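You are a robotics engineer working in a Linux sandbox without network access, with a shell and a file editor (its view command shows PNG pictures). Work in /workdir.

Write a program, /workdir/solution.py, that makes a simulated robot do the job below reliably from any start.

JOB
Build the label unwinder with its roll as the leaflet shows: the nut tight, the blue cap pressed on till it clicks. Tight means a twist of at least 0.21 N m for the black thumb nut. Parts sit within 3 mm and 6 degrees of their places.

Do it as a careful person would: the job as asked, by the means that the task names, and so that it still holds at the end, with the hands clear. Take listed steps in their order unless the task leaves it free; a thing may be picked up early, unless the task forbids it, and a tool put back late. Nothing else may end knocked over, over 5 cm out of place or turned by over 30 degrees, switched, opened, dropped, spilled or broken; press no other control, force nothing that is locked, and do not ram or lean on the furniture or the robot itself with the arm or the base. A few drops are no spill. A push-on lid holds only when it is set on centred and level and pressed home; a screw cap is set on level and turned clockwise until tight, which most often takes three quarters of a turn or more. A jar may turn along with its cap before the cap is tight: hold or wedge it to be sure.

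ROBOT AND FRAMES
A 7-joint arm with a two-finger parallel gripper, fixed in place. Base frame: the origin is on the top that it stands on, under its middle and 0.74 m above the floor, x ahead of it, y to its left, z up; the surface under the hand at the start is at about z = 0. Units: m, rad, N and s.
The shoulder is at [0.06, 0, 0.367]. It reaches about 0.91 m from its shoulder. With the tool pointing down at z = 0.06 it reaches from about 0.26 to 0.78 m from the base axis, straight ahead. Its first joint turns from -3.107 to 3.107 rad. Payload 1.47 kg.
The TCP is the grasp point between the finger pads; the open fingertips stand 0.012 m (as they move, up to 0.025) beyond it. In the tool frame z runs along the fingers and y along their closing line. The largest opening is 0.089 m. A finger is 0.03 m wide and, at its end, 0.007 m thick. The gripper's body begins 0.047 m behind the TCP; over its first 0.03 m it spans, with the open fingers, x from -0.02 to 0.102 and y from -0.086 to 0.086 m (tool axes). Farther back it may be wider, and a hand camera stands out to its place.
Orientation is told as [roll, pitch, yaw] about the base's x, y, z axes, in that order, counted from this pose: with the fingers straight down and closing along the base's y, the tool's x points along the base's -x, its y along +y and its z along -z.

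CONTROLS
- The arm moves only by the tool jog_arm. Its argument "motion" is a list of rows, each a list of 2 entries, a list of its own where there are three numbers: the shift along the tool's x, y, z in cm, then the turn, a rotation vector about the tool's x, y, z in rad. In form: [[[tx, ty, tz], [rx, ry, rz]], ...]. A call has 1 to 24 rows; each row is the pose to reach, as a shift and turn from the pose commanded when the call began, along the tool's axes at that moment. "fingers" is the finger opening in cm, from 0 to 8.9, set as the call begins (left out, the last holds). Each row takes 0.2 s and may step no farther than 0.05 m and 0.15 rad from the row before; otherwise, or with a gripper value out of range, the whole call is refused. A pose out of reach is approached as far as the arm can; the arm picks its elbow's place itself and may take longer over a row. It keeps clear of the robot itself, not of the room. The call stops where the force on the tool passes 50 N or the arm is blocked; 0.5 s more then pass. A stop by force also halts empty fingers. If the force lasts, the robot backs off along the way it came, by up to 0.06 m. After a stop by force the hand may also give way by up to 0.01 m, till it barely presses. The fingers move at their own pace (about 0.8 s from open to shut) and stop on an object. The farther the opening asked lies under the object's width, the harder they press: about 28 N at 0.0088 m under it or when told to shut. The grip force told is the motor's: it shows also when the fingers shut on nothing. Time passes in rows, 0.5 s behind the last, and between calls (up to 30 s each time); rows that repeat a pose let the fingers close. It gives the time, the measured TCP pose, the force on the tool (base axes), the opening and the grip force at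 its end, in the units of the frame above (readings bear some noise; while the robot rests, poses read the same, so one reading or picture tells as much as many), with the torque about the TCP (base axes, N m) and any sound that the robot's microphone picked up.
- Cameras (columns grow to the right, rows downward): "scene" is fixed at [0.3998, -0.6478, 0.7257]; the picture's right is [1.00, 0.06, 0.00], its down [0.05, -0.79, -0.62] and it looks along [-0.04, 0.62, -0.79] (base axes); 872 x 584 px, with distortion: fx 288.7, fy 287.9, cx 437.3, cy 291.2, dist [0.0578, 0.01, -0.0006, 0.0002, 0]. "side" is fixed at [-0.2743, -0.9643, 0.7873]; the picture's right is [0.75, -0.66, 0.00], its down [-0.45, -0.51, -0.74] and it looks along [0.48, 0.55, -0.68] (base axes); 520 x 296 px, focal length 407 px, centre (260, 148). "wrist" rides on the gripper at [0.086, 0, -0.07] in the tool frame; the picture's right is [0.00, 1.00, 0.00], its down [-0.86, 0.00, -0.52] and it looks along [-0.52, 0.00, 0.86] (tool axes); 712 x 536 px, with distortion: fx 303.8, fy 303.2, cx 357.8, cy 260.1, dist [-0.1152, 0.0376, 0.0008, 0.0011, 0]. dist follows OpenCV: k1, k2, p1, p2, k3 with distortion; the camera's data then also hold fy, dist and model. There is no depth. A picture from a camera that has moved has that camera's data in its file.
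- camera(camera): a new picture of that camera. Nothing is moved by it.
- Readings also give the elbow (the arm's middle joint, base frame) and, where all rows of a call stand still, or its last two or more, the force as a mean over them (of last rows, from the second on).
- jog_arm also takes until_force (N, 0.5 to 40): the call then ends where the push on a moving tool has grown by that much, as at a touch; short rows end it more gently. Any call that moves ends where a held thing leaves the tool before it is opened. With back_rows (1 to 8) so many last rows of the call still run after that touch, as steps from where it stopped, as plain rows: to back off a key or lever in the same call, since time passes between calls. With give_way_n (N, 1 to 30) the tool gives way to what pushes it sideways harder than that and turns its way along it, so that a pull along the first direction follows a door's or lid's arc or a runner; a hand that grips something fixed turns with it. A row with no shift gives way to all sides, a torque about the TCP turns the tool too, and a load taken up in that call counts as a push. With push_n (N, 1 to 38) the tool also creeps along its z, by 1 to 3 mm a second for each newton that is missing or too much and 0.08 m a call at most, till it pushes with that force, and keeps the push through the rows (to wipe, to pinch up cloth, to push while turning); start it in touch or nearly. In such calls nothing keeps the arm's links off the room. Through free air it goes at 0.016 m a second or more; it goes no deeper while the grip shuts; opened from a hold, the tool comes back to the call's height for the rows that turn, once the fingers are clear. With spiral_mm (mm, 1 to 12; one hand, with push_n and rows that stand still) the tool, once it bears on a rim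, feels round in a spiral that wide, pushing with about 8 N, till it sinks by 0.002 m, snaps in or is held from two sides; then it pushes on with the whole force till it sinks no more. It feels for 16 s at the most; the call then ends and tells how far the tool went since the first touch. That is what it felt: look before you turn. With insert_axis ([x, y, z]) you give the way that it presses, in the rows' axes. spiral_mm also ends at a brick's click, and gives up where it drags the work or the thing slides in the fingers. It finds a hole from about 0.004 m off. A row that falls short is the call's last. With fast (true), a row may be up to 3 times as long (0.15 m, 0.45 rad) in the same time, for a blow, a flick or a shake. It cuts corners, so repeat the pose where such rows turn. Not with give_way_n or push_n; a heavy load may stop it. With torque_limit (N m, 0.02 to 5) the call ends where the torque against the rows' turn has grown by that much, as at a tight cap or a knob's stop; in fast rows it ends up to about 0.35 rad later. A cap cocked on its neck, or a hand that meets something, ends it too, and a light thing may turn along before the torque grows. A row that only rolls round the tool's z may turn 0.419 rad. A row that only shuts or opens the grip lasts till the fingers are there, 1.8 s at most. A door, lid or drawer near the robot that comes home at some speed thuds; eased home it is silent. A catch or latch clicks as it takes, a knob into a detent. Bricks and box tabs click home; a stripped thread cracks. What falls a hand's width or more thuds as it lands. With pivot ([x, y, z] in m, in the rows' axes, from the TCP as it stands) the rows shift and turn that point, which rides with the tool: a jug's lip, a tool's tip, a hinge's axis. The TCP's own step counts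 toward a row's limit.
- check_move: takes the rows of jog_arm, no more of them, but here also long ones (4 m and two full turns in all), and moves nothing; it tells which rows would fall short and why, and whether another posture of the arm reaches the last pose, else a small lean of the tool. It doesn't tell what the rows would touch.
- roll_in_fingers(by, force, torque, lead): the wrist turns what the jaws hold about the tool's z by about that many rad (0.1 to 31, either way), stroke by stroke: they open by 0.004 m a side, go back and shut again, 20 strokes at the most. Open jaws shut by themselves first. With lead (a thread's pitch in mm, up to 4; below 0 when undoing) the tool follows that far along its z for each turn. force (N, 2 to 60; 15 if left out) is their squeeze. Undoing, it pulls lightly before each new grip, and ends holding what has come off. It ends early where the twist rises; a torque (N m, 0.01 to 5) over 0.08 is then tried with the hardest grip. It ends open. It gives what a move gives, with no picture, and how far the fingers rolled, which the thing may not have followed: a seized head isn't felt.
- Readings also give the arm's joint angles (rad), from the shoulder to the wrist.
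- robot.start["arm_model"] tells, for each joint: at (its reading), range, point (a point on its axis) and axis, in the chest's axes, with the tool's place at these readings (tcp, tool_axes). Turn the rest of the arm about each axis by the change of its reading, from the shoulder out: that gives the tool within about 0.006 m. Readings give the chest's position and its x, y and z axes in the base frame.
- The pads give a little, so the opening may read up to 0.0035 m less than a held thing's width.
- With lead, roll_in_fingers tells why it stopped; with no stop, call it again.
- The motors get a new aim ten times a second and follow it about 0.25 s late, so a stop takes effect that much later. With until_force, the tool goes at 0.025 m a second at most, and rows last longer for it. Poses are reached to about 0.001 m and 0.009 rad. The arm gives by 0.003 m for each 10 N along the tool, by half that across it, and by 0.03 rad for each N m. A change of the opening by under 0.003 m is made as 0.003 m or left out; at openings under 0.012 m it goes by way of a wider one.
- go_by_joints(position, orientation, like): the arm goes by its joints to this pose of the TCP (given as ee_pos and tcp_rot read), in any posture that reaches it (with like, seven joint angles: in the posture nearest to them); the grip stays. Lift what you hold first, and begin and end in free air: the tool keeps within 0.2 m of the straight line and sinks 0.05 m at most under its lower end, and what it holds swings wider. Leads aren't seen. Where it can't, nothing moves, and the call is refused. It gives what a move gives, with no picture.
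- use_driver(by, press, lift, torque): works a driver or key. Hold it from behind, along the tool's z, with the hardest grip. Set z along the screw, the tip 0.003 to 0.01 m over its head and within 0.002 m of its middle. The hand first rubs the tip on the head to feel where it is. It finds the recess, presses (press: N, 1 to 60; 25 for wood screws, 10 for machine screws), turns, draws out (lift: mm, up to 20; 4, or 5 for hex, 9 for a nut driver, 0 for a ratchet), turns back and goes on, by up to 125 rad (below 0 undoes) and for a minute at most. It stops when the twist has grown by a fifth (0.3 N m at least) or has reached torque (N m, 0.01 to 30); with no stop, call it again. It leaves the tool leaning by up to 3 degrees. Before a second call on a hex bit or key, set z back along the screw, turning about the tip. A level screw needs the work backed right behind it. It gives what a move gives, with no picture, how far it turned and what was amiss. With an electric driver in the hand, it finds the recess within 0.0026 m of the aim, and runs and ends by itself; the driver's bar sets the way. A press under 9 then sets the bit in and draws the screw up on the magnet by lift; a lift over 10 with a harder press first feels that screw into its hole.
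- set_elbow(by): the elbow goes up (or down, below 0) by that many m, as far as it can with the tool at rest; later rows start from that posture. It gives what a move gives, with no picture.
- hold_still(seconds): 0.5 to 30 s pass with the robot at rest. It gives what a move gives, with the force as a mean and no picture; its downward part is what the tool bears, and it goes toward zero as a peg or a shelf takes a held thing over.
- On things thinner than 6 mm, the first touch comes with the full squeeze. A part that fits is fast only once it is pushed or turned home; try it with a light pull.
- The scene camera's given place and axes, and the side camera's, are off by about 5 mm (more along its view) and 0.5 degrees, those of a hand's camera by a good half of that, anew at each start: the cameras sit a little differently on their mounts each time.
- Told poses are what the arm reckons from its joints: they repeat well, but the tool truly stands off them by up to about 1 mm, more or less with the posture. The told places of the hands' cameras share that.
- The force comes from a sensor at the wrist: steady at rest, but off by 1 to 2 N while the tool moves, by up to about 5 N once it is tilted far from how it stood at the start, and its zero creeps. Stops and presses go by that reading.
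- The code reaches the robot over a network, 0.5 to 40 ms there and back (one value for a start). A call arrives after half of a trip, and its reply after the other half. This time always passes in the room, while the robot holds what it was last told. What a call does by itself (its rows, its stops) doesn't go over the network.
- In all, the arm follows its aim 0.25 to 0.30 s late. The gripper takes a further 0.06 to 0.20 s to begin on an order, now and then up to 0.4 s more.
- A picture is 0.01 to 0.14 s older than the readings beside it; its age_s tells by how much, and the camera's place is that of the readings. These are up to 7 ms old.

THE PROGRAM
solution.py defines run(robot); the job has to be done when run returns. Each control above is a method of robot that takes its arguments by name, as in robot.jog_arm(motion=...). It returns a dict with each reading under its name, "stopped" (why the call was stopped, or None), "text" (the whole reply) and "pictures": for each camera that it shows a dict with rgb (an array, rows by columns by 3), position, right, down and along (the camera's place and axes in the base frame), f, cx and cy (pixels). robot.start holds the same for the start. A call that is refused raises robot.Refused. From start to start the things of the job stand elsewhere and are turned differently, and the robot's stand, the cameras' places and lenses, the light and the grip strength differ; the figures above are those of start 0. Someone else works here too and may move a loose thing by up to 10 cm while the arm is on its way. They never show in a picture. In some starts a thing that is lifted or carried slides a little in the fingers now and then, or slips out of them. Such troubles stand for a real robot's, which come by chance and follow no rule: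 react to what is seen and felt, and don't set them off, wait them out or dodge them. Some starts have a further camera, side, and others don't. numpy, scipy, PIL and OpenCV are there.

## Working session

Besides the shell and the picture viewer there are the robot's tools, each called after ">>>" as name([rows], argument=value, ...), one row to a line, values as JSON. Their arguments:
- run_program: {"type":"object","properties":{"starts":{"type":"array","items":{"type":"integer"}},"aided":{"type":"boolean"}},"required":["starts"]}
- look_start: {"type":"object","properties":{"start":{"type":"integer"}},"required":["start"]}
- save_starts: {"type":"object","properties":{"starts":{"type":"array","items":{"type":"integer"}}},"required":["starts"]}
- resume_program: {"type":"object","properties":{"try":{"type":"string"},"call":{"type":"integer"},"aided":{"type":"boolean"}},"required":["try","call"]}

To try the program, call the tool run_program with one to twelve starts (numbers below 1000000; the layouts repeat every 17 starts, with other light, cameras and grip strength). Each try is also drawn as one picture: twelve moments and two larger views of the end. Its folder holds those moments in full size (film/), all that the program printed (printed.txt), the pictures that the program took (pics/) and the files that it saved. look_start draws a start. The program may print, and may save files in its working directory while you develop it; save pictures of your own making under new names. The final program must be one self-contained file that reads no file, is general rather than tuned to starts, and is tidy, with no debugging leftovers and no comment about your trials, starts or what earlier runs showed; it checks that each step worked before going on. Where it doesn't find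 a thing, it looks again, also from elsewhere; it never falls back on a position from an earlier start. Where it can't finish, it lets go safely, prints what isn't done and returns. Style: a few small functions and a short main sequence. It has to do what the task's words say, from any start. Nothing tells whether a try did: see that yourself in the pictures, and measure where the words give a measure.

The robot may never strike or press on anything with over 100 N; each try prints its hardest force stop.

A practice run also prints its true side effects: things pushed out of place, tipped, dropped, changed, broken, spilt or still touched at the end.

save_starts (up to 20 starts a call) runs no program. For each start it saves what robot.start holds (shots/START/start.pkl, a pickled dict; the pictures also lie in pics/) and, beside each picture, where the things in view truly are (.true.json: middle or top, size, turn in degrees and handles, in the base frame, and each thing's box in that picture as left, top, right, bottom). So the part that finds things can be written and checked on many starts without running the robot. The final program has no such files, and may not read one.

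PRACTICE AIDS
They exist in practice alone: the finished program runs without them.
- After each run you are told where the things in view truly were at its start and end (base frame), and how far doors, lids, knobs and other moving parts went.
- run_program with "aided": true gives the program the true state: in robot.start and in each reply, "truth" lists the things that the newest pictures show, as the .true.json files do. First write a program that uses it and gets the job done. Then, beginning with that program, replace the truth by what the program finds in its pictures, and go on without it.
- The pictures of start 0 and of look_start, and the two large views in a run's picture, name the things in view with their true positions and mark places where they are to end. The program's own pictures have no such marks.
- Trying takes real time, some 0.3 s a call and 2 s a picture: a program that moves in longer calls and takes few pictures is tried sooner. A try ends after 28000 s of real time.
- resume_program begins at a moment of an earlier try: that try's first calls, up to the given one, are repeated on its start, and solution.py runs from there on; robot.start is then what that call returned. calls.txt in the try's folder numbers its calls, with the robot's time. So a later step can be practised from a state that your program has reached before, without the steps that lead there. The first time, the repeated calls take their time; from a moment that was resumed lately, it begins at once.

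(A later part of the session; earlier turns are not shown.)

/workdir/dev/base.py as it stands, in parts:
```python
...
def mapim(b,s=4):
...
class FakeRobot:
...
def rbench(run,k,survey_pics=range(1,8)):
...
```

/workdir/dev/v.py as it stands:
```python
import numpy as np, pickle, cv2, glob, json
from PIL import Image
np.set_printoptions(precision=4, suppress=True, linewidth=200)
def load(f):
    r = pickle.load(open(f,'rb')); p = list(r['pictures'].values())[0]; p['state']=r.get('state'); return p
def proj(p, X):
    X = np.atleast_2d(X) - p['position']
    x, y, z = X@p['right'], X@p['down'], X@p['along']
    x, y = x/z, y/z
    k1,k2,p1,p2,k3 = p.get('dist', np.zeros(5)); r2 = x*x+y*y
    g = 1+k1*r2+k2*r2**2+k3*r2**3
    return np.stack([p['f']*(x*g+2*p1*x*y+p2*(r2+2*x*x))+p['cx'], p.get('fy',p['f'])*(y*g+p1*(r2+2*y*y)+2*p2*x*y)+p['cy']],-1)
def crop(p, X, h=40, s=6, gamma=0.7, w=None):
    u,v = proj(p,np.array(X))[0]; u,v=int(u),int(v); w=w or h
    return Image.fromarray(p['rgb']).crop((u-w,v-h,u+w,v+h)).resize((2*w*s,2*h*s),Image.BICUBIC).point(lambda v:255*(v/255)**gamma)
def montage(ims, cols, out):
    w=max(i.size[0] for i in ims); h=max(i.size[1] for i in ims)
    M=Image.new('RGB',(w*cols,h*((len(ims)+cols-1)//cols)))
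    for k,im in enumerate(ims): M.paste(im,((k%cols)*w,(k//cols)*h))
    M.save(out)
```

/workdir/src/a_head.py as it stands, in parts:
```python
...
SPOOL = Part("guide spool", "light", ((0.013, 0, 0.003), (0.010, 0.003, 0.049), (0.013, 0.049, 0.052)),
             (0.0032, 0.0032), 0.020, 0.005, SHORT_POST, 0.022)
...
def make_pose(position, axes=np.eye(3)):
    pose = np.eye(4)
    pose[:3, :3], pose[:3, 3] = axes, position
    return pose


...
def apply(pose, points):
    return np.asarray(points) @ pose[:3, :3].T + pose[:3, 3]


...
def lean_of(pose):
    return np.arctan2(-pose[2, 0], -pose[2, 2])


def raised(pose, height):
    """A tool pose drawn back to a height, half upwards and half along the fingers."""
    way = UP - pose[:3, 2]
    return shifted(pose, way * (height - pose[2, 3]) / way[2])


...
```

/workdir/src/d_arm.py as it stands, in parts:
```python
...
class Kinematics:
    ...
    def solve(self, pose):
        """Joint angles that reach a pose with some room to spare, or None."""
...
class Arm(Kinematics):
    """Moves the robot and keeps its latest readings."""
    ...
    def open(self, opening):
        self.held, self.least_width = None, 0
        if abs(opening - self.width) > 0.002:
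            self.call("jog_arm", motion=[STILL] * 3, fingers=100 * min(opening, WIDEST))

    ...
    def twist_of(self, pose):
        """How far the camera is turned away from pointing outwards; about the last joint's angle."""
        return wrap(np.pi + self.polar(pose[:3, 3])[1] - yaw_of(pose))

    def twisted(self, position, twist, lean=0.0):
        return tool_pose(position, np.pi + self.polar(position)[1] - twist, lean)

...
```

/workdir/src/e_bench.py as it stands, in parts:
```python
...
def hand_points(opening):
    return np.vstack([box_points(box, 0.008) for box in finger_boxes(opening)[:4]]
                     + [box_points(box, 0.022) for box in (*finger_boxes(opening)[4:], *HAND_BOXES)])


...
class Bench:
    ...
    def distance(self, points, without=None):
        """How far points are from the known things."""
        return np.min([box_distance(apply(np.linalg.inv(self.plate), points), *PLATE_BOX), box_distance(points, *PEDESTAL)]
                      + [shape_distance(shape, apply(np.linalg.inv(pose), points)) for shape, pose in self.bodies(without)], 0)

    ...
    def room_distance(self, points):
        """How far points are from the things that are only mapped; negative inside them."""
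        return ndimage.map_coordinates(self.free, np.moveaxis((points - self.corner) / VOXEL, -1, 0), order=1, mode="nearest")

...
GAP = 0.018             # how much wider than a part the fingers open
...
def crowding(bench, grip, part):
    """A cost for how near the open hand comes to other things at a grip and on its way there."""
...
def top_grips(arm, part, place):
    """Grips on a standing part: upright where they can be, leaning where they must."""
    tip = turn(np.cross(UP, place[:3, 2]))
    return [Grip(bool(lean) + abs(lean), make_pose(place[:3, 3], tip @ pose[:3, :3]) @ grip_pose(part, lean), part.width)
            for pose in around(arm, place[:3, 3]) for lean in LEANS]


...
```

```bash
cd /workdir && cat dev/debug.py; cat mk lk lg; cat dev/base.py; grep -n -i "spool" runs/020_start8/log.txt | cut -c1-260 | head -40
```

```text
# ======== development only
import pickle as _pk, time as _tm
np.set_printoptions(precision=4, suppress=True, linewidth=220)
class _Logged:
    def __init__(s, robot):
        s._r = robot; s.start = robot.start; s.Refused = robot.Refused; s.n = 0; s.pic = 0; s.last = robot.start
    def __getattr__(s, name):
        f = getattr(s._r, name)
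        def g(**k):
            s.n += 1
            a = {x: (len(v) if x == 'motion' else v) for x, v in k.items() if x not in ('like', 'orientation', 'position')}
            try: r = f(**k)
            except s.Refused as e:
                print(f'  #{s.n} {name} {a} {k.get("position")} {k.get("orientation")} REFUSED {e}'); raise
            if name == 'camera':
                s.pic += 1
                st = {x: v for x, v in s.last.items() if x not in ('pictures', 'truth')}
                _pk.dump({'state': st, 'cam': {x: v for x, v in r['pictures'][k['camera']].items() if x != 'rgb'}, 'name': k['camera'], 'truth': r.get('truth')}, open(f'st{s.pic:03d}.pkl', 'wb'))
                print(f'  #{s.n} pic {s.pic} {k["camera"]}')
                if r.get('truth'): _TRUTH.update({t['name']: t for t in r['truth']})
            elif name == 'check_move': print(f'  #{s.n} check {r["text"][:150]}')
            else:
                s.last = r
                std = ('clock','ee_pos','tcp_rot','wrist_force','torque','width','grip_force','joint angles','elbow','joints allow','chest','stopped in','mean force','stops so far')
                extra = [x[:260] for x in r['text'].split('\n') if not x.startswith(std)]
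                print(f'  #{s.n} {name[:5]} {a} t={r["clock"]} p={r["ee_pos"]} r={r["tcp_rot"]} F={r["wrist_force"]} Tz={r["torque"][2]} w={r["width"]} g={r["grip_force"]} q={np.round(r["joint angles"],1)[[2,6]]}', (r['stopped'] or '')[:90], extra or '')
            return r
        return g
_TRUTH = {}
def _wrap(name, show):
    f = globals()[name]
    def g(*a, **k):
        t = _tm.process_time(); r = f(*a, **k); print(f' {name}', show(a, r), f'({_tm.process_time()-t:.1f}s)'); return r
    globals()[name] = g
def _pose(P): return f'{(P[:3,3]*1000).round(1)} tilt {np.degrees(np.arccos(min(1,P[2,2]))):.1f} yaw {np.degrees(np.arctan2(P[1,0],P[0,0])):.1f}'
def _nm(o): return getattr(o.args[0], 'name', 'base') if hasattr(o, 'args') else 'plate'
_wrap('fit_outline', lambda a, r: f'{_nm(a[1])} {_pose(r[0])} d={((r[0]-a[2])[:3,3]*1000).round(1)} q={r[1]:.2f}')
_wrap('spot_standing', lambda a, r: f'{a[1].name} {r[0]:.2f} {r[1].round(3)}')
_wrap('spot_lying', lambda a, r: f'{a[1].name} {r[0]:.2f} {r[1].round(3)}')
_wrap('spot_plate', lambda a, r: f'{r[0]:.2f} {_pose(r[1])}')
_wrap('measure_anyhow', lambda a, r: f'{a[2].name} {None if r is None else _pose(r)} truth {[(t["centre"], t["tilt"], t["yaw"]) for n, t in _TRUTH.items() if a[2].name.split()[-1] in n]} mid {None if r is None else apply(r, a[2].height/2*UP).round(4)}')
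_wrap('find_on_post', lambda a, r: f'{a[2].name} {None if r is None else round(1000*(r[2,3]-a[2].seat),1)}')
_wrap('colour_share', lambda a, r: f'{r:.2f}') if 0 else None
_ls = look_closely
def look_closely(arm, bench, part, middle):
    r = _ls(arm, bench, part, middle); n = arm.robot.pic
    _pk.dump({'plate': bench.plate, 'loose': {p.name: v for p, v in bench.loose.items()}, 'mounted': {p.name: v for p, v in bench.mounted.items()}, 'part': part.name, 'middle': middle, 'pics': [n-2, n-1, n], 'mount': arm.mount, 'truth': dict(_TRUTH)}, open(f'look{n:03d}.pkl', 'wb'))
    return r
_run = run
def run(robot):
    import sys, io, traceback
    real = sys.stdout; log = open('log.txt', 'w', buffering=1)
    class T:
        def write(s, x):
            log.write(x); s.b = getattr(s, 'b', '') + x
            while '\n' in s.b:
                l, s.b = s.b.split('\n', 1)
                if not l.startswith(' '): real.write(l[:200] + '\n')
        def flush(s): pass
    sys.stdout = T()
    try: _run(_Logged(robot))
    except Exception: print(traceback.format_exc()); raise
    finally: sys.stdout = real
_survey = survey
def survey(arm, bench, *a):
    try: return _survey(arm, bench, *a)
    finally: np.save('mount.npy', arm.mount); np.save('seat.npy', arm.seat); print(' mount', arm.mount[:3]*1000, np.degrees(arm.mount[3:]))
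#!/bin/bash
cd /workdir; cat src/[a-z]_*.py > solution.py
[ "$1" = final ] || cat dev/debug.py >> solution.py
[ "$1" = drop ] && { cat dev/drop.py; echo "SEED = ${2:-0}; LOW = ${3:-0.05}; DROP = (${4:-BUSH, PLATTER, ROLL, FLANGE, RING, NUT, SPOOL, CAP},)"; } >> solution.py
python3 -m py_compile solution.py; wc -l solution.py
#!/bin/bash
# key lines only
W=400 ./lg "$@" | grep -v "^ fit \|go_by.*[0-9] *$\|spot_lying\|spot_standing\| pic \|fingers: 8.9\|find_on_post.*None" | sed -E 's/ F=\[[^]]*\]//; s/ g=[0-9.]+//; s/ t=[0-9.]+//; s/the force on the tool.*//; s/truth \[\] //; s/until_force/uf/; s/out of reach,approached as far as the arm can//' | cut -c1-${W:-140}
#!/bin/bash
# compact log view: lg RUN [from-call] [to-call]
f=/workdir/runs/$1/log.txt; [ -f $f ] || f=$(ls -d /workdir/runs/$1* | head -1)/log.txt
awk -v a=${2:-0} -v b=${3:-99999} '/^  #/{n=substr($1,2)+0} n>=a&&n<=b' $f | sed -E "s/'motion'/m/; s/jog_a //; s/ Tz=-?0\.0[0-9]?//; s/ q=\[[^]]*\]//; s/, /,/g; s/  +/ /g; s/\([0-9.]+s\)//; s/'//g; s/fit_outline/fit/; s/tilt 0.0 //; s/([0-9]\.[0-9]{4})[0-9]+/\1/g" | cut -c1-${W:-220}
import sys,os,time,re; sys.path.insert(0,'dev')
from v import *
exec(''.join(open(f).read() for f in sorted(glob.glob('src/[a-z]_*.py'))))
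NAME={p.name.split()[-1]:p for p in PARTS}
def toolof(st): return make_pose(st['ee_pos'],Rotation.from_euler('xyz',st['tcp_rot']).as_matrix()@TOOL_DOWN)
def mkview(f,mount):
    p=load(f); st=p['state']; v=View(p,mount,toolof(st) if st else None,st['width'] if st else None); v.rgb=p['rgb']; return v
def rdir(run): return sorted(glob.glob(f'runs/{run}*'))[0]
def rview(run,k,mount=None):
    d=rdir(run); s=pickle.load(open(f'{d}/st{k:03d}.pkl','rb'))
    fs=[f for f in sorted(glob.glob(f'{d}/pics/*.png'),key=lambda f:int(os.path.basename(f).split('_')[0])) if not os.path.basename(f).startswith('000')]
    p=dict(s['cam']); p['rgb']=np.array(Image.open(fs[k-1]).convert('RGB'))
    if mount is None: mount=np.load(f'{d}/mount.npy') if os.path.exists(f'{d}/mount.npy') else np.zeros(6)
    v=View(p,toolof(s['state']),s['state']['width'],np.load(f'{d}/seat.npy') if os.path.exists(f'{d}/seat.npy') else np.linalg.inv(toolof(s['state']))@camera_pose(p),mount) if s['name']=='wrist' else View(p); v.rgb=p['rgb']; v.truth=s.get('truth'); return v
def draw(v,outline,pose,h=60,s=4,hidden=None):
    pts,px,n,g=find_edges(v,outline,pose,2,hidden); m=v.project(apply(pose,pts))
    c=v.project(pose[:3,3]+pose[:3,2]*0.012).astype(int)
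    im=np.array(Image.fromarray(v.rgb).crop((c[0]-h,c[1]-h,c[0]+h,c[1]+h)).resize((2*h*s,2*h*s),Image.BICUBIC).point(lambda v:255*(v/255)**0.7))
    for a,b,gg,nn in zip(m,px,g,n):
        q=((a-c+h+0.5)*s).astype(int); ok=gg>=EDGE and abs((a-b)@nn)<1
        cv2.circle(im,(int(q[0]),int(q[1])),1,(0,255,0) if ok else (255,0,255),-1)
    return Image.fromarray(im)
def maskim(v):
    im=np.zeros(v.image.shape,np.uint8)
    for k,col in (('wood',(120,90,50)),('light',(230,230,230)),('dark',(70,70,90)),('green',(0,200,0)),('red',(255,0,0)),('orange',(255,140,0)),('blue',(0,0,255))): im[v.masks[k]]=col
    im[~v.masks['seen']]=(0.5*v.image[~v.masks['seen']]+[60,0,60]).astype(np.uint8); return Image.fromarray(im)
def resurvey(run,n=7):
    mount=np.zeros(6); vs=[rview(run,k,mount) for k in range(1,n+1)]; b=Bench()
    _,pl=spot_plate(Floor(vs[2:],vs[-1].tool[:2,3],0.26)); pl,fit=fit_outline(vs,plate_outline,pl,PLATE_ON_BENCH,10,calibrate=True)
    b.plate=max((pl,pl@make_pose([0,0,0],turn(np.pi*UP))),key=lambda pose:sum(post_contrast(v,pose) for v in vs))
    spot_parts(b,Floor(vs,b.plate[:2,3],0.62),PARTS); return vs,b
def mapim(b,s=4):
    solid=b.free<0; H=(solid*np.arange(1,solid.shape[2]+1)).max(2)/solid.shape[2]
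    im=cv2.applyColorMap((H*255).astype(np.uint8),cv2.COLORMAP_TURBO)[...,::-1].copy(); im[H==0]=255
    im=cv2.resize(im,None,fx=s,fy=s,interpolation=cv2.INTER_NEAREST)
    px=lambda p:tuple(int(x) for x in (((p[:2]-b.corner[:2])/VOXEL+.5)*s)[::-1])
    for p,P in b.loose.items(): cv2.circle(im,px(P[:3,3]),int(p.radius/VOXEL*s),(0,0,0),1)
    cv2.polylines(im,[np.array([px(apply(b.plate,[x*.1,y*.06,0])) for x,y in ((1,1),(1,-1),(-1,-1),(-1,1))])],True,(0,0,0))
    cv2.circle(im,px(np.array([.06,0])),8,(255,0,255),2)
    return Image.fromarray(im)
def rdir(run): return f'runs/{run}' if os.path.isdir(f'runs/{run}') else sorted(glob.glob(f'runs/{run}*'))[0]
class FakeRobot:
    def __init__(s,n): s.start=pickle.load(open(f'shots/{n}/start.pkl','rb'))
def rbench(run,k,survey_pics=range(1,8)):
    L=pickle.load(open(f'{rdir(run)}/look{k:03d}.pkl','rb')); N={p.name:p for p in PARTS}
    vs=[rview(run,i) for i in survey_pics]; b=Bench(); b.plate=L['plate']
    floor=Floor(vs,b.plate[:2,3],0.62)
    for part in sorted(PARTS,key=lambda p:-p.radius):
        sc,pl=spot_standing(floor,part,b.taken(floor)); b.loose[part]=make_pose(pl)
    b.map_room(vs); b.loose={N[n]:v for n,v in L['loose'].items()}; b.mounted={N[n]:v for n,v in L['mounted'].items()}
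    return b,L,[rview(run,i) for i in L['pics']]
26: spot_standing guide spool 0.87 [ 0.355 -0.538  0.   ] (0.1s)
860: spot_standing guide spool 0.74 [ 0.354 -0.539  0.   ] (0.0s)
861: fit_outline guide spool [ 355.9 -541.     0. ] tilt 0.0 yaw 0.0 d=[ 1.  -2.6  0. ] q=1.00 (0.0s)
862: fit_outline guide spool [ 355.9 -541.     0. ] tilt 0.0 yaw 0.0 d=[ 1.  -2.6  0. ] q=1.00 (0.0s)
863: fit_outline guide spool [ 355.9 -541.     0. ] tilt 0.0 yaw 0.0 d=[ 2.  -1.6  0. ] q=1.00 (0.0s)
864: fit_outline guide spool [ 355.9 -541.     0. ] tilt 0.0 yaw 0.0 d=[ 2.  -1.6  0. ] q=1.00 (0.0s)
868: spot_standing guide spool 0.41 [ 0.355 -0.542  0.   ] (0.0s)
869: fit_outline guide spool [ 356.  -540.9    0. ] tilt 0.0 yaw 0.0 d=[0.1 0.1 0. ] q=0.83 (0.0s)
870: fit_outline guide spool [ 356.  -540.9    0. ] tilt 0.0 yaw 0.0 d=[0.1 0.1 0. ] q=0.84 (0.0s)
871: fit_outline guide spool [ 356.  -540.9    0. ] tilt 0.0 yaw 0.0 d=[1.1 1.1 0. ] q=0.84 (0.0s)
872: fit_outline guide spool [ 356.  -540.9    0. ] tilt 0.0 yaw 0.0 d=[1.1 1.1 0. ] q=0.84 (0.0s)
884:DROP guide spool lean -0.85 at [0.2865, -0.357, 0.0903]
885:Trouble with the guide spool: dropped.
896: fit_outline guide spool [ 239.7 -234.5   23.6] tilt 0.0 yaw 32.5 d=[-0.6  0.3  1.6] q=0.27 (0.0s)
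897: fit_outline guide spool [ 239.8 -234.8   31.6] tilt 0.0 yaw 32.5 d=[-0.4  0.   4.6] q=0.18 (0.0s)
898: fit_outline guide spool [ 239.  -235.6   33.7] tilt 0.0 yaw 32.5 d=[-1.3 -0.7  1.7] q=0.25 (0.0s)
899: fit_outline guide spool [ 239.5 -236.    35.4] tilt 0.0 yaw 32.5 d=[-0.8 -1.1 -1.6] q=0.19 (0.0s)
900: fit_outline guide spool [ 238.4 -235.9   38.8] tilt 0.0 yaw 32.5 d=[-1.8 -1.1 -3.2] q=0.22 (0.0s)
901: fit_outline guide spool [ 239.5 -235.3   48.1] tilt 0.0 yaw 32.5 d=[-0.7 -0.4  1.1] q=0.17 (0.0s)
902: fit_outline guide spool [ 238.4 -235.8   51.4] tilt 0.0 yaw 32.5 d=[-1.9 -0.9 -0.6] q=0.19 (0.0s)
903: fit_outline guide spool [ 238.5 -235.4   57.9] tilt 0.0 yaw 32.5 d=[-1.8 -0.6  0.9] q=0.20 (0.0s)
904: fit_outline guide spool [ 239.8 -235.8   61.8] tilt 0.0 yaw 32.5 d=[-0.5 -0.9 -0.2] q=0.22 (0.0s)
905: fit_outline guide spool [ 240.3 -234.5   66.9] tilt 0.0 yaw 32.5 d=[ 0.1  0.4 -0.1] q=0.21 (0.0s)
906: fit_outline guide spool [ 240.5 -235.1   71. ] tilt 0.0 yaw 32.5 d=[ 0.2 -0.2 -1. ] q=0.20 (0.0s)
907: fit_outline guide spool [ 238.7 -233.7   75.3] tilt 0.0 yaw 32.5 d=[-1.6  1.1 -1.7] q=0.19 (0.0s)
908: fit_outline guide spool [ 239.8 -234.5   80.2] tilt 0.0 yaw 32.5 d=[-0.5  0.4 -1.8] q=0.25 (0.0s)
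909: fit_outline guide spool [ 238.9 -233.6   88.3] tilt 0.0 yaw 32.5 d=[-1.3  1.3  1.3] q=0.21 (0.0s)
910: find_on_post guide spool None (0.6s)
911: spot_standing guide spool 0.53 [ 0.535 -0.093  0.   ] (0.0s)
912: spot_lying guide spool 0.88 [ 0.217 -0.381  0.   ] (0.0s)
913: spot_standing guide spool 0.25 [ 0.215 -0.377  0.   ] (0.0s)
914: spot_lying guide spool 0.85 [ 0.215 -0.383  0.   ] (0.0s)
915: fit_outline guide spool [ 192. -390.   13.] tilt 90.0 yaw 20.6 d=[0.9 2.5 0. ] q=0.89 (0.0s)
916: fit_outline guide spool [ 240.7 -371.7   13. ] tilt 90.0 yaw -159.4 d=[1.5 0.9 0. ] q=0.87 (0.0s)
917: fit_outline guide spool [ 192. -390.   13.] tilt 90.0 yaw 20.6 d=[ 2.9 -7.4  0. ] q=0.88 (0.0s)
918: fit_outline guide spool [ 240.7 -371.7   13. ] tilt 90.0 yaw -159.4 d=[-0.4 10.9  0. ] q=0.88 (0.0s)
919: fit_outline guide spool [ 213.2 -380.1    0. ] tilt 0.0 yaw -0.4 d=[-1.9  2.5  0. ] q=0.37 (0.0s)
920: fit_outline guide spool [ 194.1 -394.8   13. ] tilt 90.0 yaw 33.1 d=[-2.6  6.2  0. ] q=0.41 (0.0s)
921: fit_outline guide spool [ 240.2 -370.2   13. ] tilt 90.0 yaw -156.6 d=[ 6.7 -6.   0. ] q=0.67 (0.0s)
922: fit_outline guide spool [ 239.6 -397.2   13. ] tilt 90.0 yaw 153.8 d=[ 0.5 -4.6  0. ] q=0.38 (0.0s)
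```

```bash
cd /workdir && awk 'NR>=884' runs/020_start8/log.txt | grep -n "measure_anyhow\|Trouble\|DROP" | cut -c1-250 | head -20; N=$(awk 'NR>=884' runs/020_start8/log.txt | grep -m1 '^  #' | sed -E 's/ *#([0-9]+).*/\1/'); echo $N; ./lk 020_start8 $N $((N+75))
```

```text
1:DROP guide spool lean -0.85 at [0.2865, -0.357, 0.0903]
2:Trouble with the guide spool: dropped.
65: measure_anyhow guide spool [ 192. -390.   13.] tilt 90.0 yaw 20.6 truth [([0.217, -0.382, 0.013], 90, -69.0)] mid [ 0.2163 -0.3809  0.013 ] (1.6s)
147: measure_anyhow guide spool [ 265.5 -421.     0. ] tilt 0.0 yaw 0.0 truth [([0.256, -0.365, 0.181], 92, -70.0)] mid [ 0.2655 -0.421   0.026 ] (1.7s)
255:Trouble with the guide spool: it cannot be taken upright.
316: measure_anyhow guide spool [ 265.1 -421.2    0. ] tilt 0.0 yaw 0.0 truth [([0.265, -0.422, 0.026], 180, -50.0)] mid [ 0.2651 -0.4212  0.026 ] (1.6s)
451:Trouble with the guide spool: it cannot be taken upright.
512: measure_anyhow guide spool [ 264.1 -420.3    0. ] tilt 0.0 yaw 0.0 truth [([0.264, -0.421, 0.026], 180, -51.0)] mid [ 0.2641 -0.4203  0.026 ] (1.5s)
646:Trouble with the guide spool: it cannot be taken upright.
707: measure_anyhow guide spool [ 264.6 -420.7    0. ] tilt 0.0 yaw 0.0 truth [([0.265, -0.422, 0.026], 180, -50.0)] mid [ 0.2646 -0.4207  0.026 ] (1.4s)
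842:Trouble with the guide spool: it cannot be taken upright.
903: measure_anyhow guide spool [ 264.7 -420.9    0. ] tilt 0.0 yaw 0.0 truth [([0.271, -0.435, 0.194], 180, -50.0)] mid [ 0.2647 -0.4209  0.026 ] (1.5s)
1038:Trouble with the guide spool: it cannot be taken upright.
398
 #399 {m: 5} p=[0.2381,-0.3686,0.2003] r=[0.005,0.852,-2.904] w=0.0888 
 measure_anyhow guide spool [ 192. -390. 13.] tilt 90.0 yaw 20.6 truth [([0.217,-0.382,0.013],90,-69.0)] mid [ 0.2163 -0.3809 0.013 ] 
 #410 {m: 3,fingers: 3.8} p=[0.2603,-0.3636,0.1999] r=[0.0,-0.553,-2.779] w=0.0377 
 #412 {m: 4} p=[0.2404,-0.3712,0.1245] r=[-0.002,-0.553,-2.78] w=0.0377 
 #413 {m: 11,uf: 8} p=[0.2267,-0.3765,0.0721] r=[0.0,-0.554,-2.778] w=0.0377 
 #415 {m: 9,uf: 8} p=[0.2168,-0.3801,0.0321] r=[0.0,-0.554,-2.778] w=0.0377 
 #416 {m: 4,fingers: 1.0} p=[0.217,-0.3808,0.0327] r=[0.0,-0.555,-2.779] w=0.0196 
 #417 {m: 3,uf: 7} p=[0.2157,-0.3803,0.0438] r=[0.0,-0.553,-2.779] w=0.0196 
 #418 {m: 7} p=[0.2568,-0.3643,0.1995] r=[-0.001,-0.553,-2.779] w=0.0196 
 #425 {m: 4} p=[0.2259,-0.4795,0.125] r=[0.0,0.976,-2.161] w=0.0192 
 #426 {m: 17,uf: 8} p=[0.247,-0.4484,0.0534] r=[0.0,0.976,-2.161] w=0.0192 
 #427 {m: 15,uf: 4} p=[0.2544,-0.4372,0.0273] r=[-0.002,0.976,-2.161] w=0.0192 
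 #428 {m: 3,fingers: 3.7199} p=[0.2544,-0.4373,0.0274] r=[0.0,0.976,-2.161] w=0.0368 
 #429 {m: 8} p=[0.2025,-0.5126,0.1996] r=[-0.002,0.975,-2.162] w=0.0368 
 measure_anyhow guide spool [ 265.5 -421. 0. ] yaw 0.0 truth [([0.256,-0.365,0.181],92,-70.0)] mid [ 0.2655 -0.421 0.026 ] 
 #446 {m: 3,fingers: 3.8} p=[0.2718,-0.4344,0.1997] r=[-0.002,-0.201,2.027] w=0.0379 
 #448 {m: 4} p=[0.2685,-0.428,0.1248] r=[-0.002,-0.203,2.027] w=0.0379 
 #449 {m: 11,uf: 8} p=[0.2668,-0.4236,0.0731] r=[-0.002,-0.203,2.027] w=0.0379 
 #451 {m: 9,uf: 8} p=[0.2646,-0.4193,0.033] r=[-0.002,-0.201,2.027] w=0.0379 
 #452 {m: 4,fingers: 1.0} p=[0.2646,-0.4193,0.0329] r=[-0.002,-0.201,2.027] w=0.0211 
 #453 {m: 3,uf: 7} p=[0.2646,-0.419,0.0453] r=[-0.002,-0.201,2.027] w=0.0211 
 #454 {m: 7} p=[0.2713,-0.4325,0.2007] r=[-0.002,-0.203,2.027] w=0.0211 
 #456 {m: 1} p=[0.2703,-0.4321,0.2002] r=[0.004,-0.17,2.026] w=0.0211 
 #457 {m: 4} p=[0.2677,-0.4261,0.125] r=[0.004,-0.17,2.026] w=0.0211 
 #458 {m: 14,uf: 8} p=[0.2645,-0.4217,0.0573] r=[0.004,-0.17,2.026] w=0.0211 
 #459 {m: 14,uf: 4} p=[0.2639,-0.4193,0.0324] r=[0.004,-0.17,2.026] w=0.0211 stopped in row 14: 
 #460 {m: 3,fingers: 3.9099} p=[0.2639,-0.4193,0.0324] r=[0.003,-0.171,2.026] w=0.0392 
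 #461 {m: 7} p=[0.2697,-0.4316,0.1994] r=[0.002,-0.169,2.027] w=0.0392 
 #462 {m: 1} p=[0.2703,-0.4344,0.2001] r=[-0.005,-0.197,2.024] w=0.0392 
 #464 {m: 4} p=[0.2675,-0.4279,0.1242] r=[-0.005,-0.197,2.024] w=0.0392 
 #465 {m: 11,uf: 8} p=[0.2651,-0.4231,0.0727] r=[-0.005,-0.197,2.024] w=0.0392 
 #467 {m: 9,uf: 8} p=[0.2637,-0.419,0.032] r=[-0.005,-0.197,2.024] w=0.0392 
 #468 {m: 4,fingers: 1.0} p=[0.2638,-0.419,0.032] r=[-0.005,-0.197,2.024] w=0.0211 
 #469 {m: 2,uf: 7} p=[0.2639,-0.4192,0.0445] r=[-0.005,-0.197,2.024] w=0.0211 
 #470 {m: 7} p=[0.2696,-0.433,0.1998] r=[-0.005,-0.197,2.024] w=0.0211 
 #472 {m: 4} p=[0.2668,-0.427,0.1249] r=[-0.005,-0.189,2.025] w=0.0211 
 #473 {m: 14,uf: 8} p=[0.2643,-0.4214,0.0564] r=[-0.005,-0.189,2.025] w=0.0211 
```

```bash
cd /workdir && ls runs/020_start8/look*.pkl && cat > /tmp/t.py <<'E'
exec(open('dev/base.py').read())
import glob
ks=sorted(int(f[-7:-4]) for f in glob.glob('runs/020_start8/look*.pkl'))
b,L,vs=rbench('020_start8',ks[-1])
arm=Arm(FakeRobot(8))
place=make_pose([0.2647,-0.4209,0]); b.loose[SPOOL]=place
mapim(b).save('/tmp/a.png')
for g in top_grips(arm,SPOOL,place):
    if g.cost<1.3:
        hand = hand_points(g.width + GAP)
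        points = np.vstack([apply(raised(g.tool, g.tool[2, 3] + up), hand) for up in (0, 0.025, 0.06)])
        print(round(g.cost,2), round(arm.twist_of(g.tool),1), round(lean_of(g.tool),2), crowding(b,g,SPOOL), b.distance(points,SPOOL).min().round(3), b.room_distance(points).min().round(3), b.distance(points).min().round(4), points[:,2].min().round(4), arm.solve(g.tool) is not None)
E
python3 /tmp/t.py
```

```text
runs/020_start8/look024.pkl
runs/020_start8/look043.pkl
runs/020_start8/look056.pkl
runs/020_start8/look059.pkl
runs/020_start8/look065.pkl
runs/020_start8/look068.pkl
runs/020_start8/look074.pkl
runs/020_start8/look077.pkl
runs/020_start8/look086.pkl
runs/020_start8/look092.pkl
runs/020_start8/look095.pkl
runs/020_start8/look110.pkl
runs/020_start8/look128.pkl
runs/020_start8/look146.pkl
runs/020_start8/look164.pkl
0.0 -2.7 -0.0 0.0 0.046 0.17 0.006 0.0059 False
1.2 -2.7 0.2 0.0 0.044 0.17 0.006 0.0058 False
1.2 -2.7 -0.2 0.0 0.045 0.17 0.006 0.0058 True
0.0 -2.4 -0.0 0.0 0.05 0.163 0.006 0.0059 False
1.2 -2.4 0.2 0.0 0.044 0.158 0.006 0.0058 False
1.2 -2.4 -0.2 0.0 0.053 0.168 0.006 0.0058 True
0.0 -2.1 -0.0 0.0 0.047 0.156 0.006 0.0059 False
1.2 -2.1 0.2 0.0 0.044 0.151 0.006 0.0058 False
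1.2 -2.1 -0.2 0.0 0.053 0.16 0.006 0.0058 True
0.0 -1.8 -0.0 0.0 0.047 0.135 0.006 0.0059 False
1.2 -1.8 0.2 0.0 0.046 0.125 0.006 0.0058 False
1.2 -1.8 -0.2 0.0 0.049 0.143 0.006 0.0058 True
0.0 -1.5 -0.0 0.0 0.044 0.126 0.006 0.0059 False
1.2 -1.5 0.2 0.0 0.045 0.113 0.006 0.0058 True
1.2 -1.5 -0.2 0.0 0.043 0.135 0.006 0.0058 True
0.0 -1.2 -0.0 0.0 0.032 0.126 0.006 0.0059 False
1.2 -1.2 0.2 0.0 0.035 0.112 0.006 0.0058 True
1.2 -1.2 -0.2 0.0 0.031 0.136 0.006 0.0058 False
0.0 -0.9 -0.0 0.0 0.029 0.124 0.006 0.0059 False
1.2 -0.9 0.2 0.0 0.035 0.111 0.006 0.0058 True
1.2 -0.9 -0.2 0.0 0.029 0.134 0.006 0.0058 False
0.0 -0.6 -0.0 0.0 0.032 0.129 0.006 0.0059 False
1.2 -0.6 0.2 0.0 0.034 0.117 0.006 0.0058 True
1.2 -0.6 -0.2 0.0 0.033 0.137 0.006 0.0058 False
0.0 -0.3 -0.0 0.0 0.031 0.143 0.006 0.0059 False
1.2 -0.3 0.2 0.0 0.03 0.134 0.006 0.0058 True
1.2 -0.3 -0.2 0.0 0.035 0.149 0.006 0.0058 False
0.0 -0.0 -0.0 0.0 0.031 0.16 0.006 0.0059 False
1.2 -0.0 0.2 0.0 0.03 0.154 0.006 0.0058 True
1.2 -0.0 -0.2 0.0 0.035 0.168 0.006 0.0058 False
0.0 0.3 -0.0 0.0 0.039 0.166 0.006 0.0059 False
1.2 0.3 0.2 0.0 0.038 0.164 0.006 0.0058 True
1.2 0.3 -0.2 0.0 0.041 0.169 0.006 0.0058 False
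0.0 0.6 -0.0 0.0 0.053 0.166 0.006 0.0059 False
1.2 0.6 0.2 0.0 0.041 0.169 0.006 0.0058 True
1.2 0.6 -0.2 0.0 0.049 0.164 0.006 0.0058 False
0.0 0.9 -0.0 0.0 0.047 0.16 0.006 0.0059 False
1.2 0.9 0.2 0.0 0.041 0.168 0.006 0.0058 True
1.2 0.9 -0.2 0.0 0.045 0.154 0.006 0.0058 False
0.0 1.2 -0.0 0.0 0.047 0.161 0.006 0.0059 False
1.2 1.2 0.2 0.0 0.041 0.172 0.006 0.0058 True
1.2 1.2 -0.2 0.0 0.045 0.151 0.006 0.0058 False
0.0 1.5 -0.0 0.0 0.047 0.162 0.006 0.0059 False
1.2 1.5 0.2 0.0 0.041 0.182 0.006 0.0058 True
1.2 1.5 -0.2 0.0 0.049 0.145 0.006 0.0058 True
0.0 1.8 -0.0 0.0 0.037 0.162 0.006 0.0059 False
1.2 1.8 0.2 0.0 0.036 0.185 0.006 0.0058 False
1.2 1.8 -0.2 0.0 0.038 0.144 0.006 0.0058 True
0.0 2.1 -0.0 0.0 0.03 0.165 0.006 0.0059 False
1.2 2.1 0.2 0.0 0.03 0.188 0.006 0.0058 False
1.2 2.1 -0.2 0.0 0.035 0.146 0.006 0.0058 True
0.0 2.4 -0.0 0.0 0.031 0.161 0.006 0.0059 False
1.2 2.4 0.2 0.0 0.025 0.183 0.006 0.0058 False
1.2 2.4 -0.2 0.0 0.034 0.143 0.006 0.0058 True
0.0 2.7 -0.0 0.0 0.026 0.164 0.006 0.0059 False
1.2 2.7 0.2 0.0 0.016 0.176 0.006 0.0058 False
1.2 2.7 -0.2 0.0 0.032 0.148 0.006 0.0058 True
```

```bash
cd /workdir && cat > /tmp/t.py <<'E'
exec(open('dev/base.py').read())
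arm=Arm(FakeRobot(8))
print(arm.limits, arm.column)
old=STRETCHED
for z in (0.025,0.06,0.125,0.2,0.3):
  for d in np.arange(0.24,0.78,0.03):
    STRETCHED=(0,-9)
    q=arm.solve(arm.twisted(np.array([arm.column[0],-d,z]),0))
    print(z,round(d,2),None if q is None else q.round(2))
E
python3 /tmp/t.py
```

```text
[[-3.0543  3.0543]
 [-2.0246  2.0595]
 [-3.0543  3.0543]
 [-0.0524  3.1591]
 [-3.0543  3.0543]
 [-1.6581  3.1067]
 [-3.0543  3.0543]] [0.0601 0.    ]
0.025 0.24 [-1.57  0.36  0.    2.97  0.   -0.19  0.  ]
0.025 0.27 [-1.57  0.37  0.    2.88  0.   -0.11  0.  ]
0.025 0.3 [-1.57  0.4   0.    2.79  0.   -0.04  0.  ]
0.025 0.33 [-1.57  0.43  0.    2.69 -0.    0.02  0.  ]
0.025 0.36 [-1.57  0.46  0.    2.59 -0.    0.09  0.  ]
0.025 0.39 [-1.57  0.5   0.    2.49 -0.    0.15  0.  ]
0.025 0.42 [-1.57  0.54  0.    2.39 -0.    0.21  0.  ]
0.025 0.45 [-1.57  0.59  0.    2.28 -0.    0.27  0.  ]
0.025 0.48 [-1.57  0.65  0.    2.16 -0.    0.34  0.  ]
0.025 0.51 [-1.57  0.7   0.    2.04 -0.    0.4   0.  ]
0.025 0.54 [-1.57  0.76  0.    1.91 -0.    0.47  0.  ]
0.025 0.57 [-1.57  0.83  0.    1.77 -0.    0.54  0.  ]
0.025 0.6 [-1.57  0.91  0.    1.62 -0.    0.62  0.  ]
0.025 0.63 [-1.57  0.99  0.    1.45 -0.    0.7   0.  ]
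0.025 0.66 [-1.57  1.09  0.    1.25 -0.    0.8   0.  ]
0.025 0.69 [-1.57  1.23  0.    0.99 -0.    0.93  0.  ]
0.025 0.72 None
0.025 0.75 None
0.025 0.78 None
0.06 0.24 [-1.57  0.14  0.    3.02 -0.   -0.01  0.  ]
0.06 0.27 [-1.57  0.18  0.    2.93  0.    0.04  0.  ]
0.06 0.3 [-1.57  0.23  0.    2.83  0.    0.09  0.  ]
0.06 0.33 [-1.57  0.27  0.    2.73  0.    0.14  0.  ]
0.06 0.36 [-1.57  0.32  0.    2.63  0.    0.19  0.  ]
0.06 0.39 [-1.57  0.38  0.    2.52  0.    0.24  0.  ]
0.06 0.42 [-1.57  0.43  0.    2.42  0.    0.3   0.  ]
0.06 0.45 [-1.57  0.49  0.    2.3   0.    0.35  0.  ]
0.06 0.48 [-1.57  0.55  0.    2.19  0.    0.41  0.  ]
0.06 0.51 [-1.57  0.61  0.    2.07  0.    0.47  0.  ]
0.06 0.54 [-1.57  0.67  0.    1.94  0.    0.53  0.  ]
0.06 0.57 [-1.57  0.75  0.    1.8   0.    0.6   0.  ]
0.06 0.6 [-1.57  0.82  0.    1.65 -0.    0.67  0.  ]
0.06 0.63 [-1.57  0.91  0.    1.48 -0.    0.75  0.  ]
0.06 0.66 [-1.57  1.02  0.    1.28 -0.    0.84  0.  ]
0.06 0.69 [-1.57  1.15  0.    1.03 -0.    0.96  0.  ]
0.06 0.72 [-1.57  1.4   0.    0.56 -0.    1.18  0.  ]
0.06 0.75 None
0.06 0.78 None
0.125 0.24 [-1.57 -0.28  0.    3.06  0.    0.37  0.  ]
0.125 0.27 [-1.57 -0.18  0.    2.96  0.    0.36  0.  ]
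0.125 0.3 [-1.57 -0.08  0.    2.85  0.    0.37  0.  ]
0.125 0.33 [-1.57  0.    0.    2.75  0.    0.39  0.  ]
0.125 0.36 [-1.57  0.08  0.    2.65  0.    0.41  0.  ]
0.125 0.39 [-1.57  0.16  0.    2.54  0.    0.44  0.  ]
0.125 0.42 [-1.57  0.23  0.    2.43  0.    0.48  0.  ]
0.125 0.45 [-1.57  0.3   0.    2.32  0.    0.52  0.  ]
0.125 0.48 [-1.57  0.37  0.    2.21  0.    0.56  0.  ]
0.125 0.51 [-1.57  0.45  0.    2.08  0.    0.61  0.  ]
0.125 0.54 [-1.57  0.53  0.    1.95  0.    0.66  0.  ]
0.125 0.57 [-1.57  0.61  0.    1.82  0.    0.72  0.  ]
0.125 0.6 [-1.57  0.69  0.    1.67  0.    0.78  0.  ]
0.125 0.63 [-1.57  0.79  0.    1.5   0.    0.86  0.  ]
0.125 0.66 [-1.57  0.89  0.    1.3  -0.    0.94  0.  ]
0.125 0.69 [-1.57  1.03  0.    1.06 -0.    1.05  0.  ]
0.125 0.72 [-1.57  1.25  0.    0.64 -0.    1.24  0.  ]
0.125 0.75 None
0.125 0.78 None
0.2 0.24 [-1.57 -0.64  0.    3.    0.    0.79  0.  ]
0.2 0.27 [-1.57 -0.49  0.    2.9   0.    0.73  0.  ]
0.2 0.3 [-1.57 -0.36  0.    2.81  0.    0.7   0.  ]
0.2 0.33 [-1.57 -0.25  0.    2.71  0.    0.68  0.  ]
0.2 0.36 [-1.57 -0.15  0.    2.61  0.    0.68  0.  ]
0.2 0.39 [-1.57 -0.05  0.    2.51  0.    0.69  0.  ]
0.2 0.42 [-1.57  0.04  0.    2.4   0.    0.7   0.  ]
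0.2 0.45 [-1.57  0.13  0.    2.29  0.    0.73  0.  ]
0.2 0.48 [-1.57  0.21  0.    2.17  0.    0.76  0.  ]
0.2 0.51 [-1.57  0.3   0.    2.05  0.    0.79  0.  ]
0.2 0.54 [-1.57  0.38  0.    1.92  0.    0.83  0.  ]
0.2 0.57 [-1.57  0.47  0.    1.79  0.    0.88  0.  ]
0.2 0.6 [-1.57  0.57  0.    1.63  0.    0.94  0.  ]
0.2 0.63 [-1.57  0.67  0.    1.46  0.    1.01  0.  ]
0.2 0.66 [-1.57  0.79  0.    1.27 -0.    1.09  0.  ]
0.2 0.69 [-1.57  0.93  0.    1.01 -0.    1.2   0.  ]
0.2 0.72 [-1.57  1.26  0.    0.42 -0.    1.46  0.  ]
0.2 0.75 None
0.2 0.78 None
0.3 0.24 [-1.57 -0.84  0.    2.79  0.    1.19  0.  ]
0.3 0.27 [-1.57 -0.7   0.    2.72  0.    1.12  0.  ]
0.3 0.3 [-1.57 -0.57  0.    2.64  0.    1.07  0.  ]
0.3 0.33 [-1.57 -0.45  0.    2.55  0.    1.04  0.  ]
0.3 0.36 [-1.57 -0.34  0.    2.46  0.    1.02  0.  ]
0.3 0.39 [-1.57 -0.23  0.    2.37  0.    1.01  0.  ]
0.3 0.42 [-1.57 -0.13  0.    2.27  0.    1.01  0.  ]
0.3 0.45 [-1.57 -0.03  0.    2.16  0.    1.01  0.  ]
0.3 0.48 [-1.57  0.06  0.    2.05  0.    1.03  0.  ]
0.3 0.51 [-1.57  0.16  0.    1.93  0.    1.05  0.  ]
0.3 0.54 [-1.57  0.26  0.    1.8   0.    1.09  0.  ]
0.3 0.57 [-1.57  0.36  0.    1.66  0.    1.13  0.  ]
0.3 0.6 [-1.57  0.46  0.    1.5   0.    1.18  0.  ]
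0.3 0.63 [-1.57  0.58  0.    1.32 -0.    1.24  0.  ]
0.3 0.66 [-1.57  0.72  0.    1.09 -0.    1.33  0.  ]
0.3 0.69 [-1.57  0.93  0.    0.74 -0.    1.48  0.  ]
0.3 0.72 None
0.3 0.75 None
0.3 0.78 None
```

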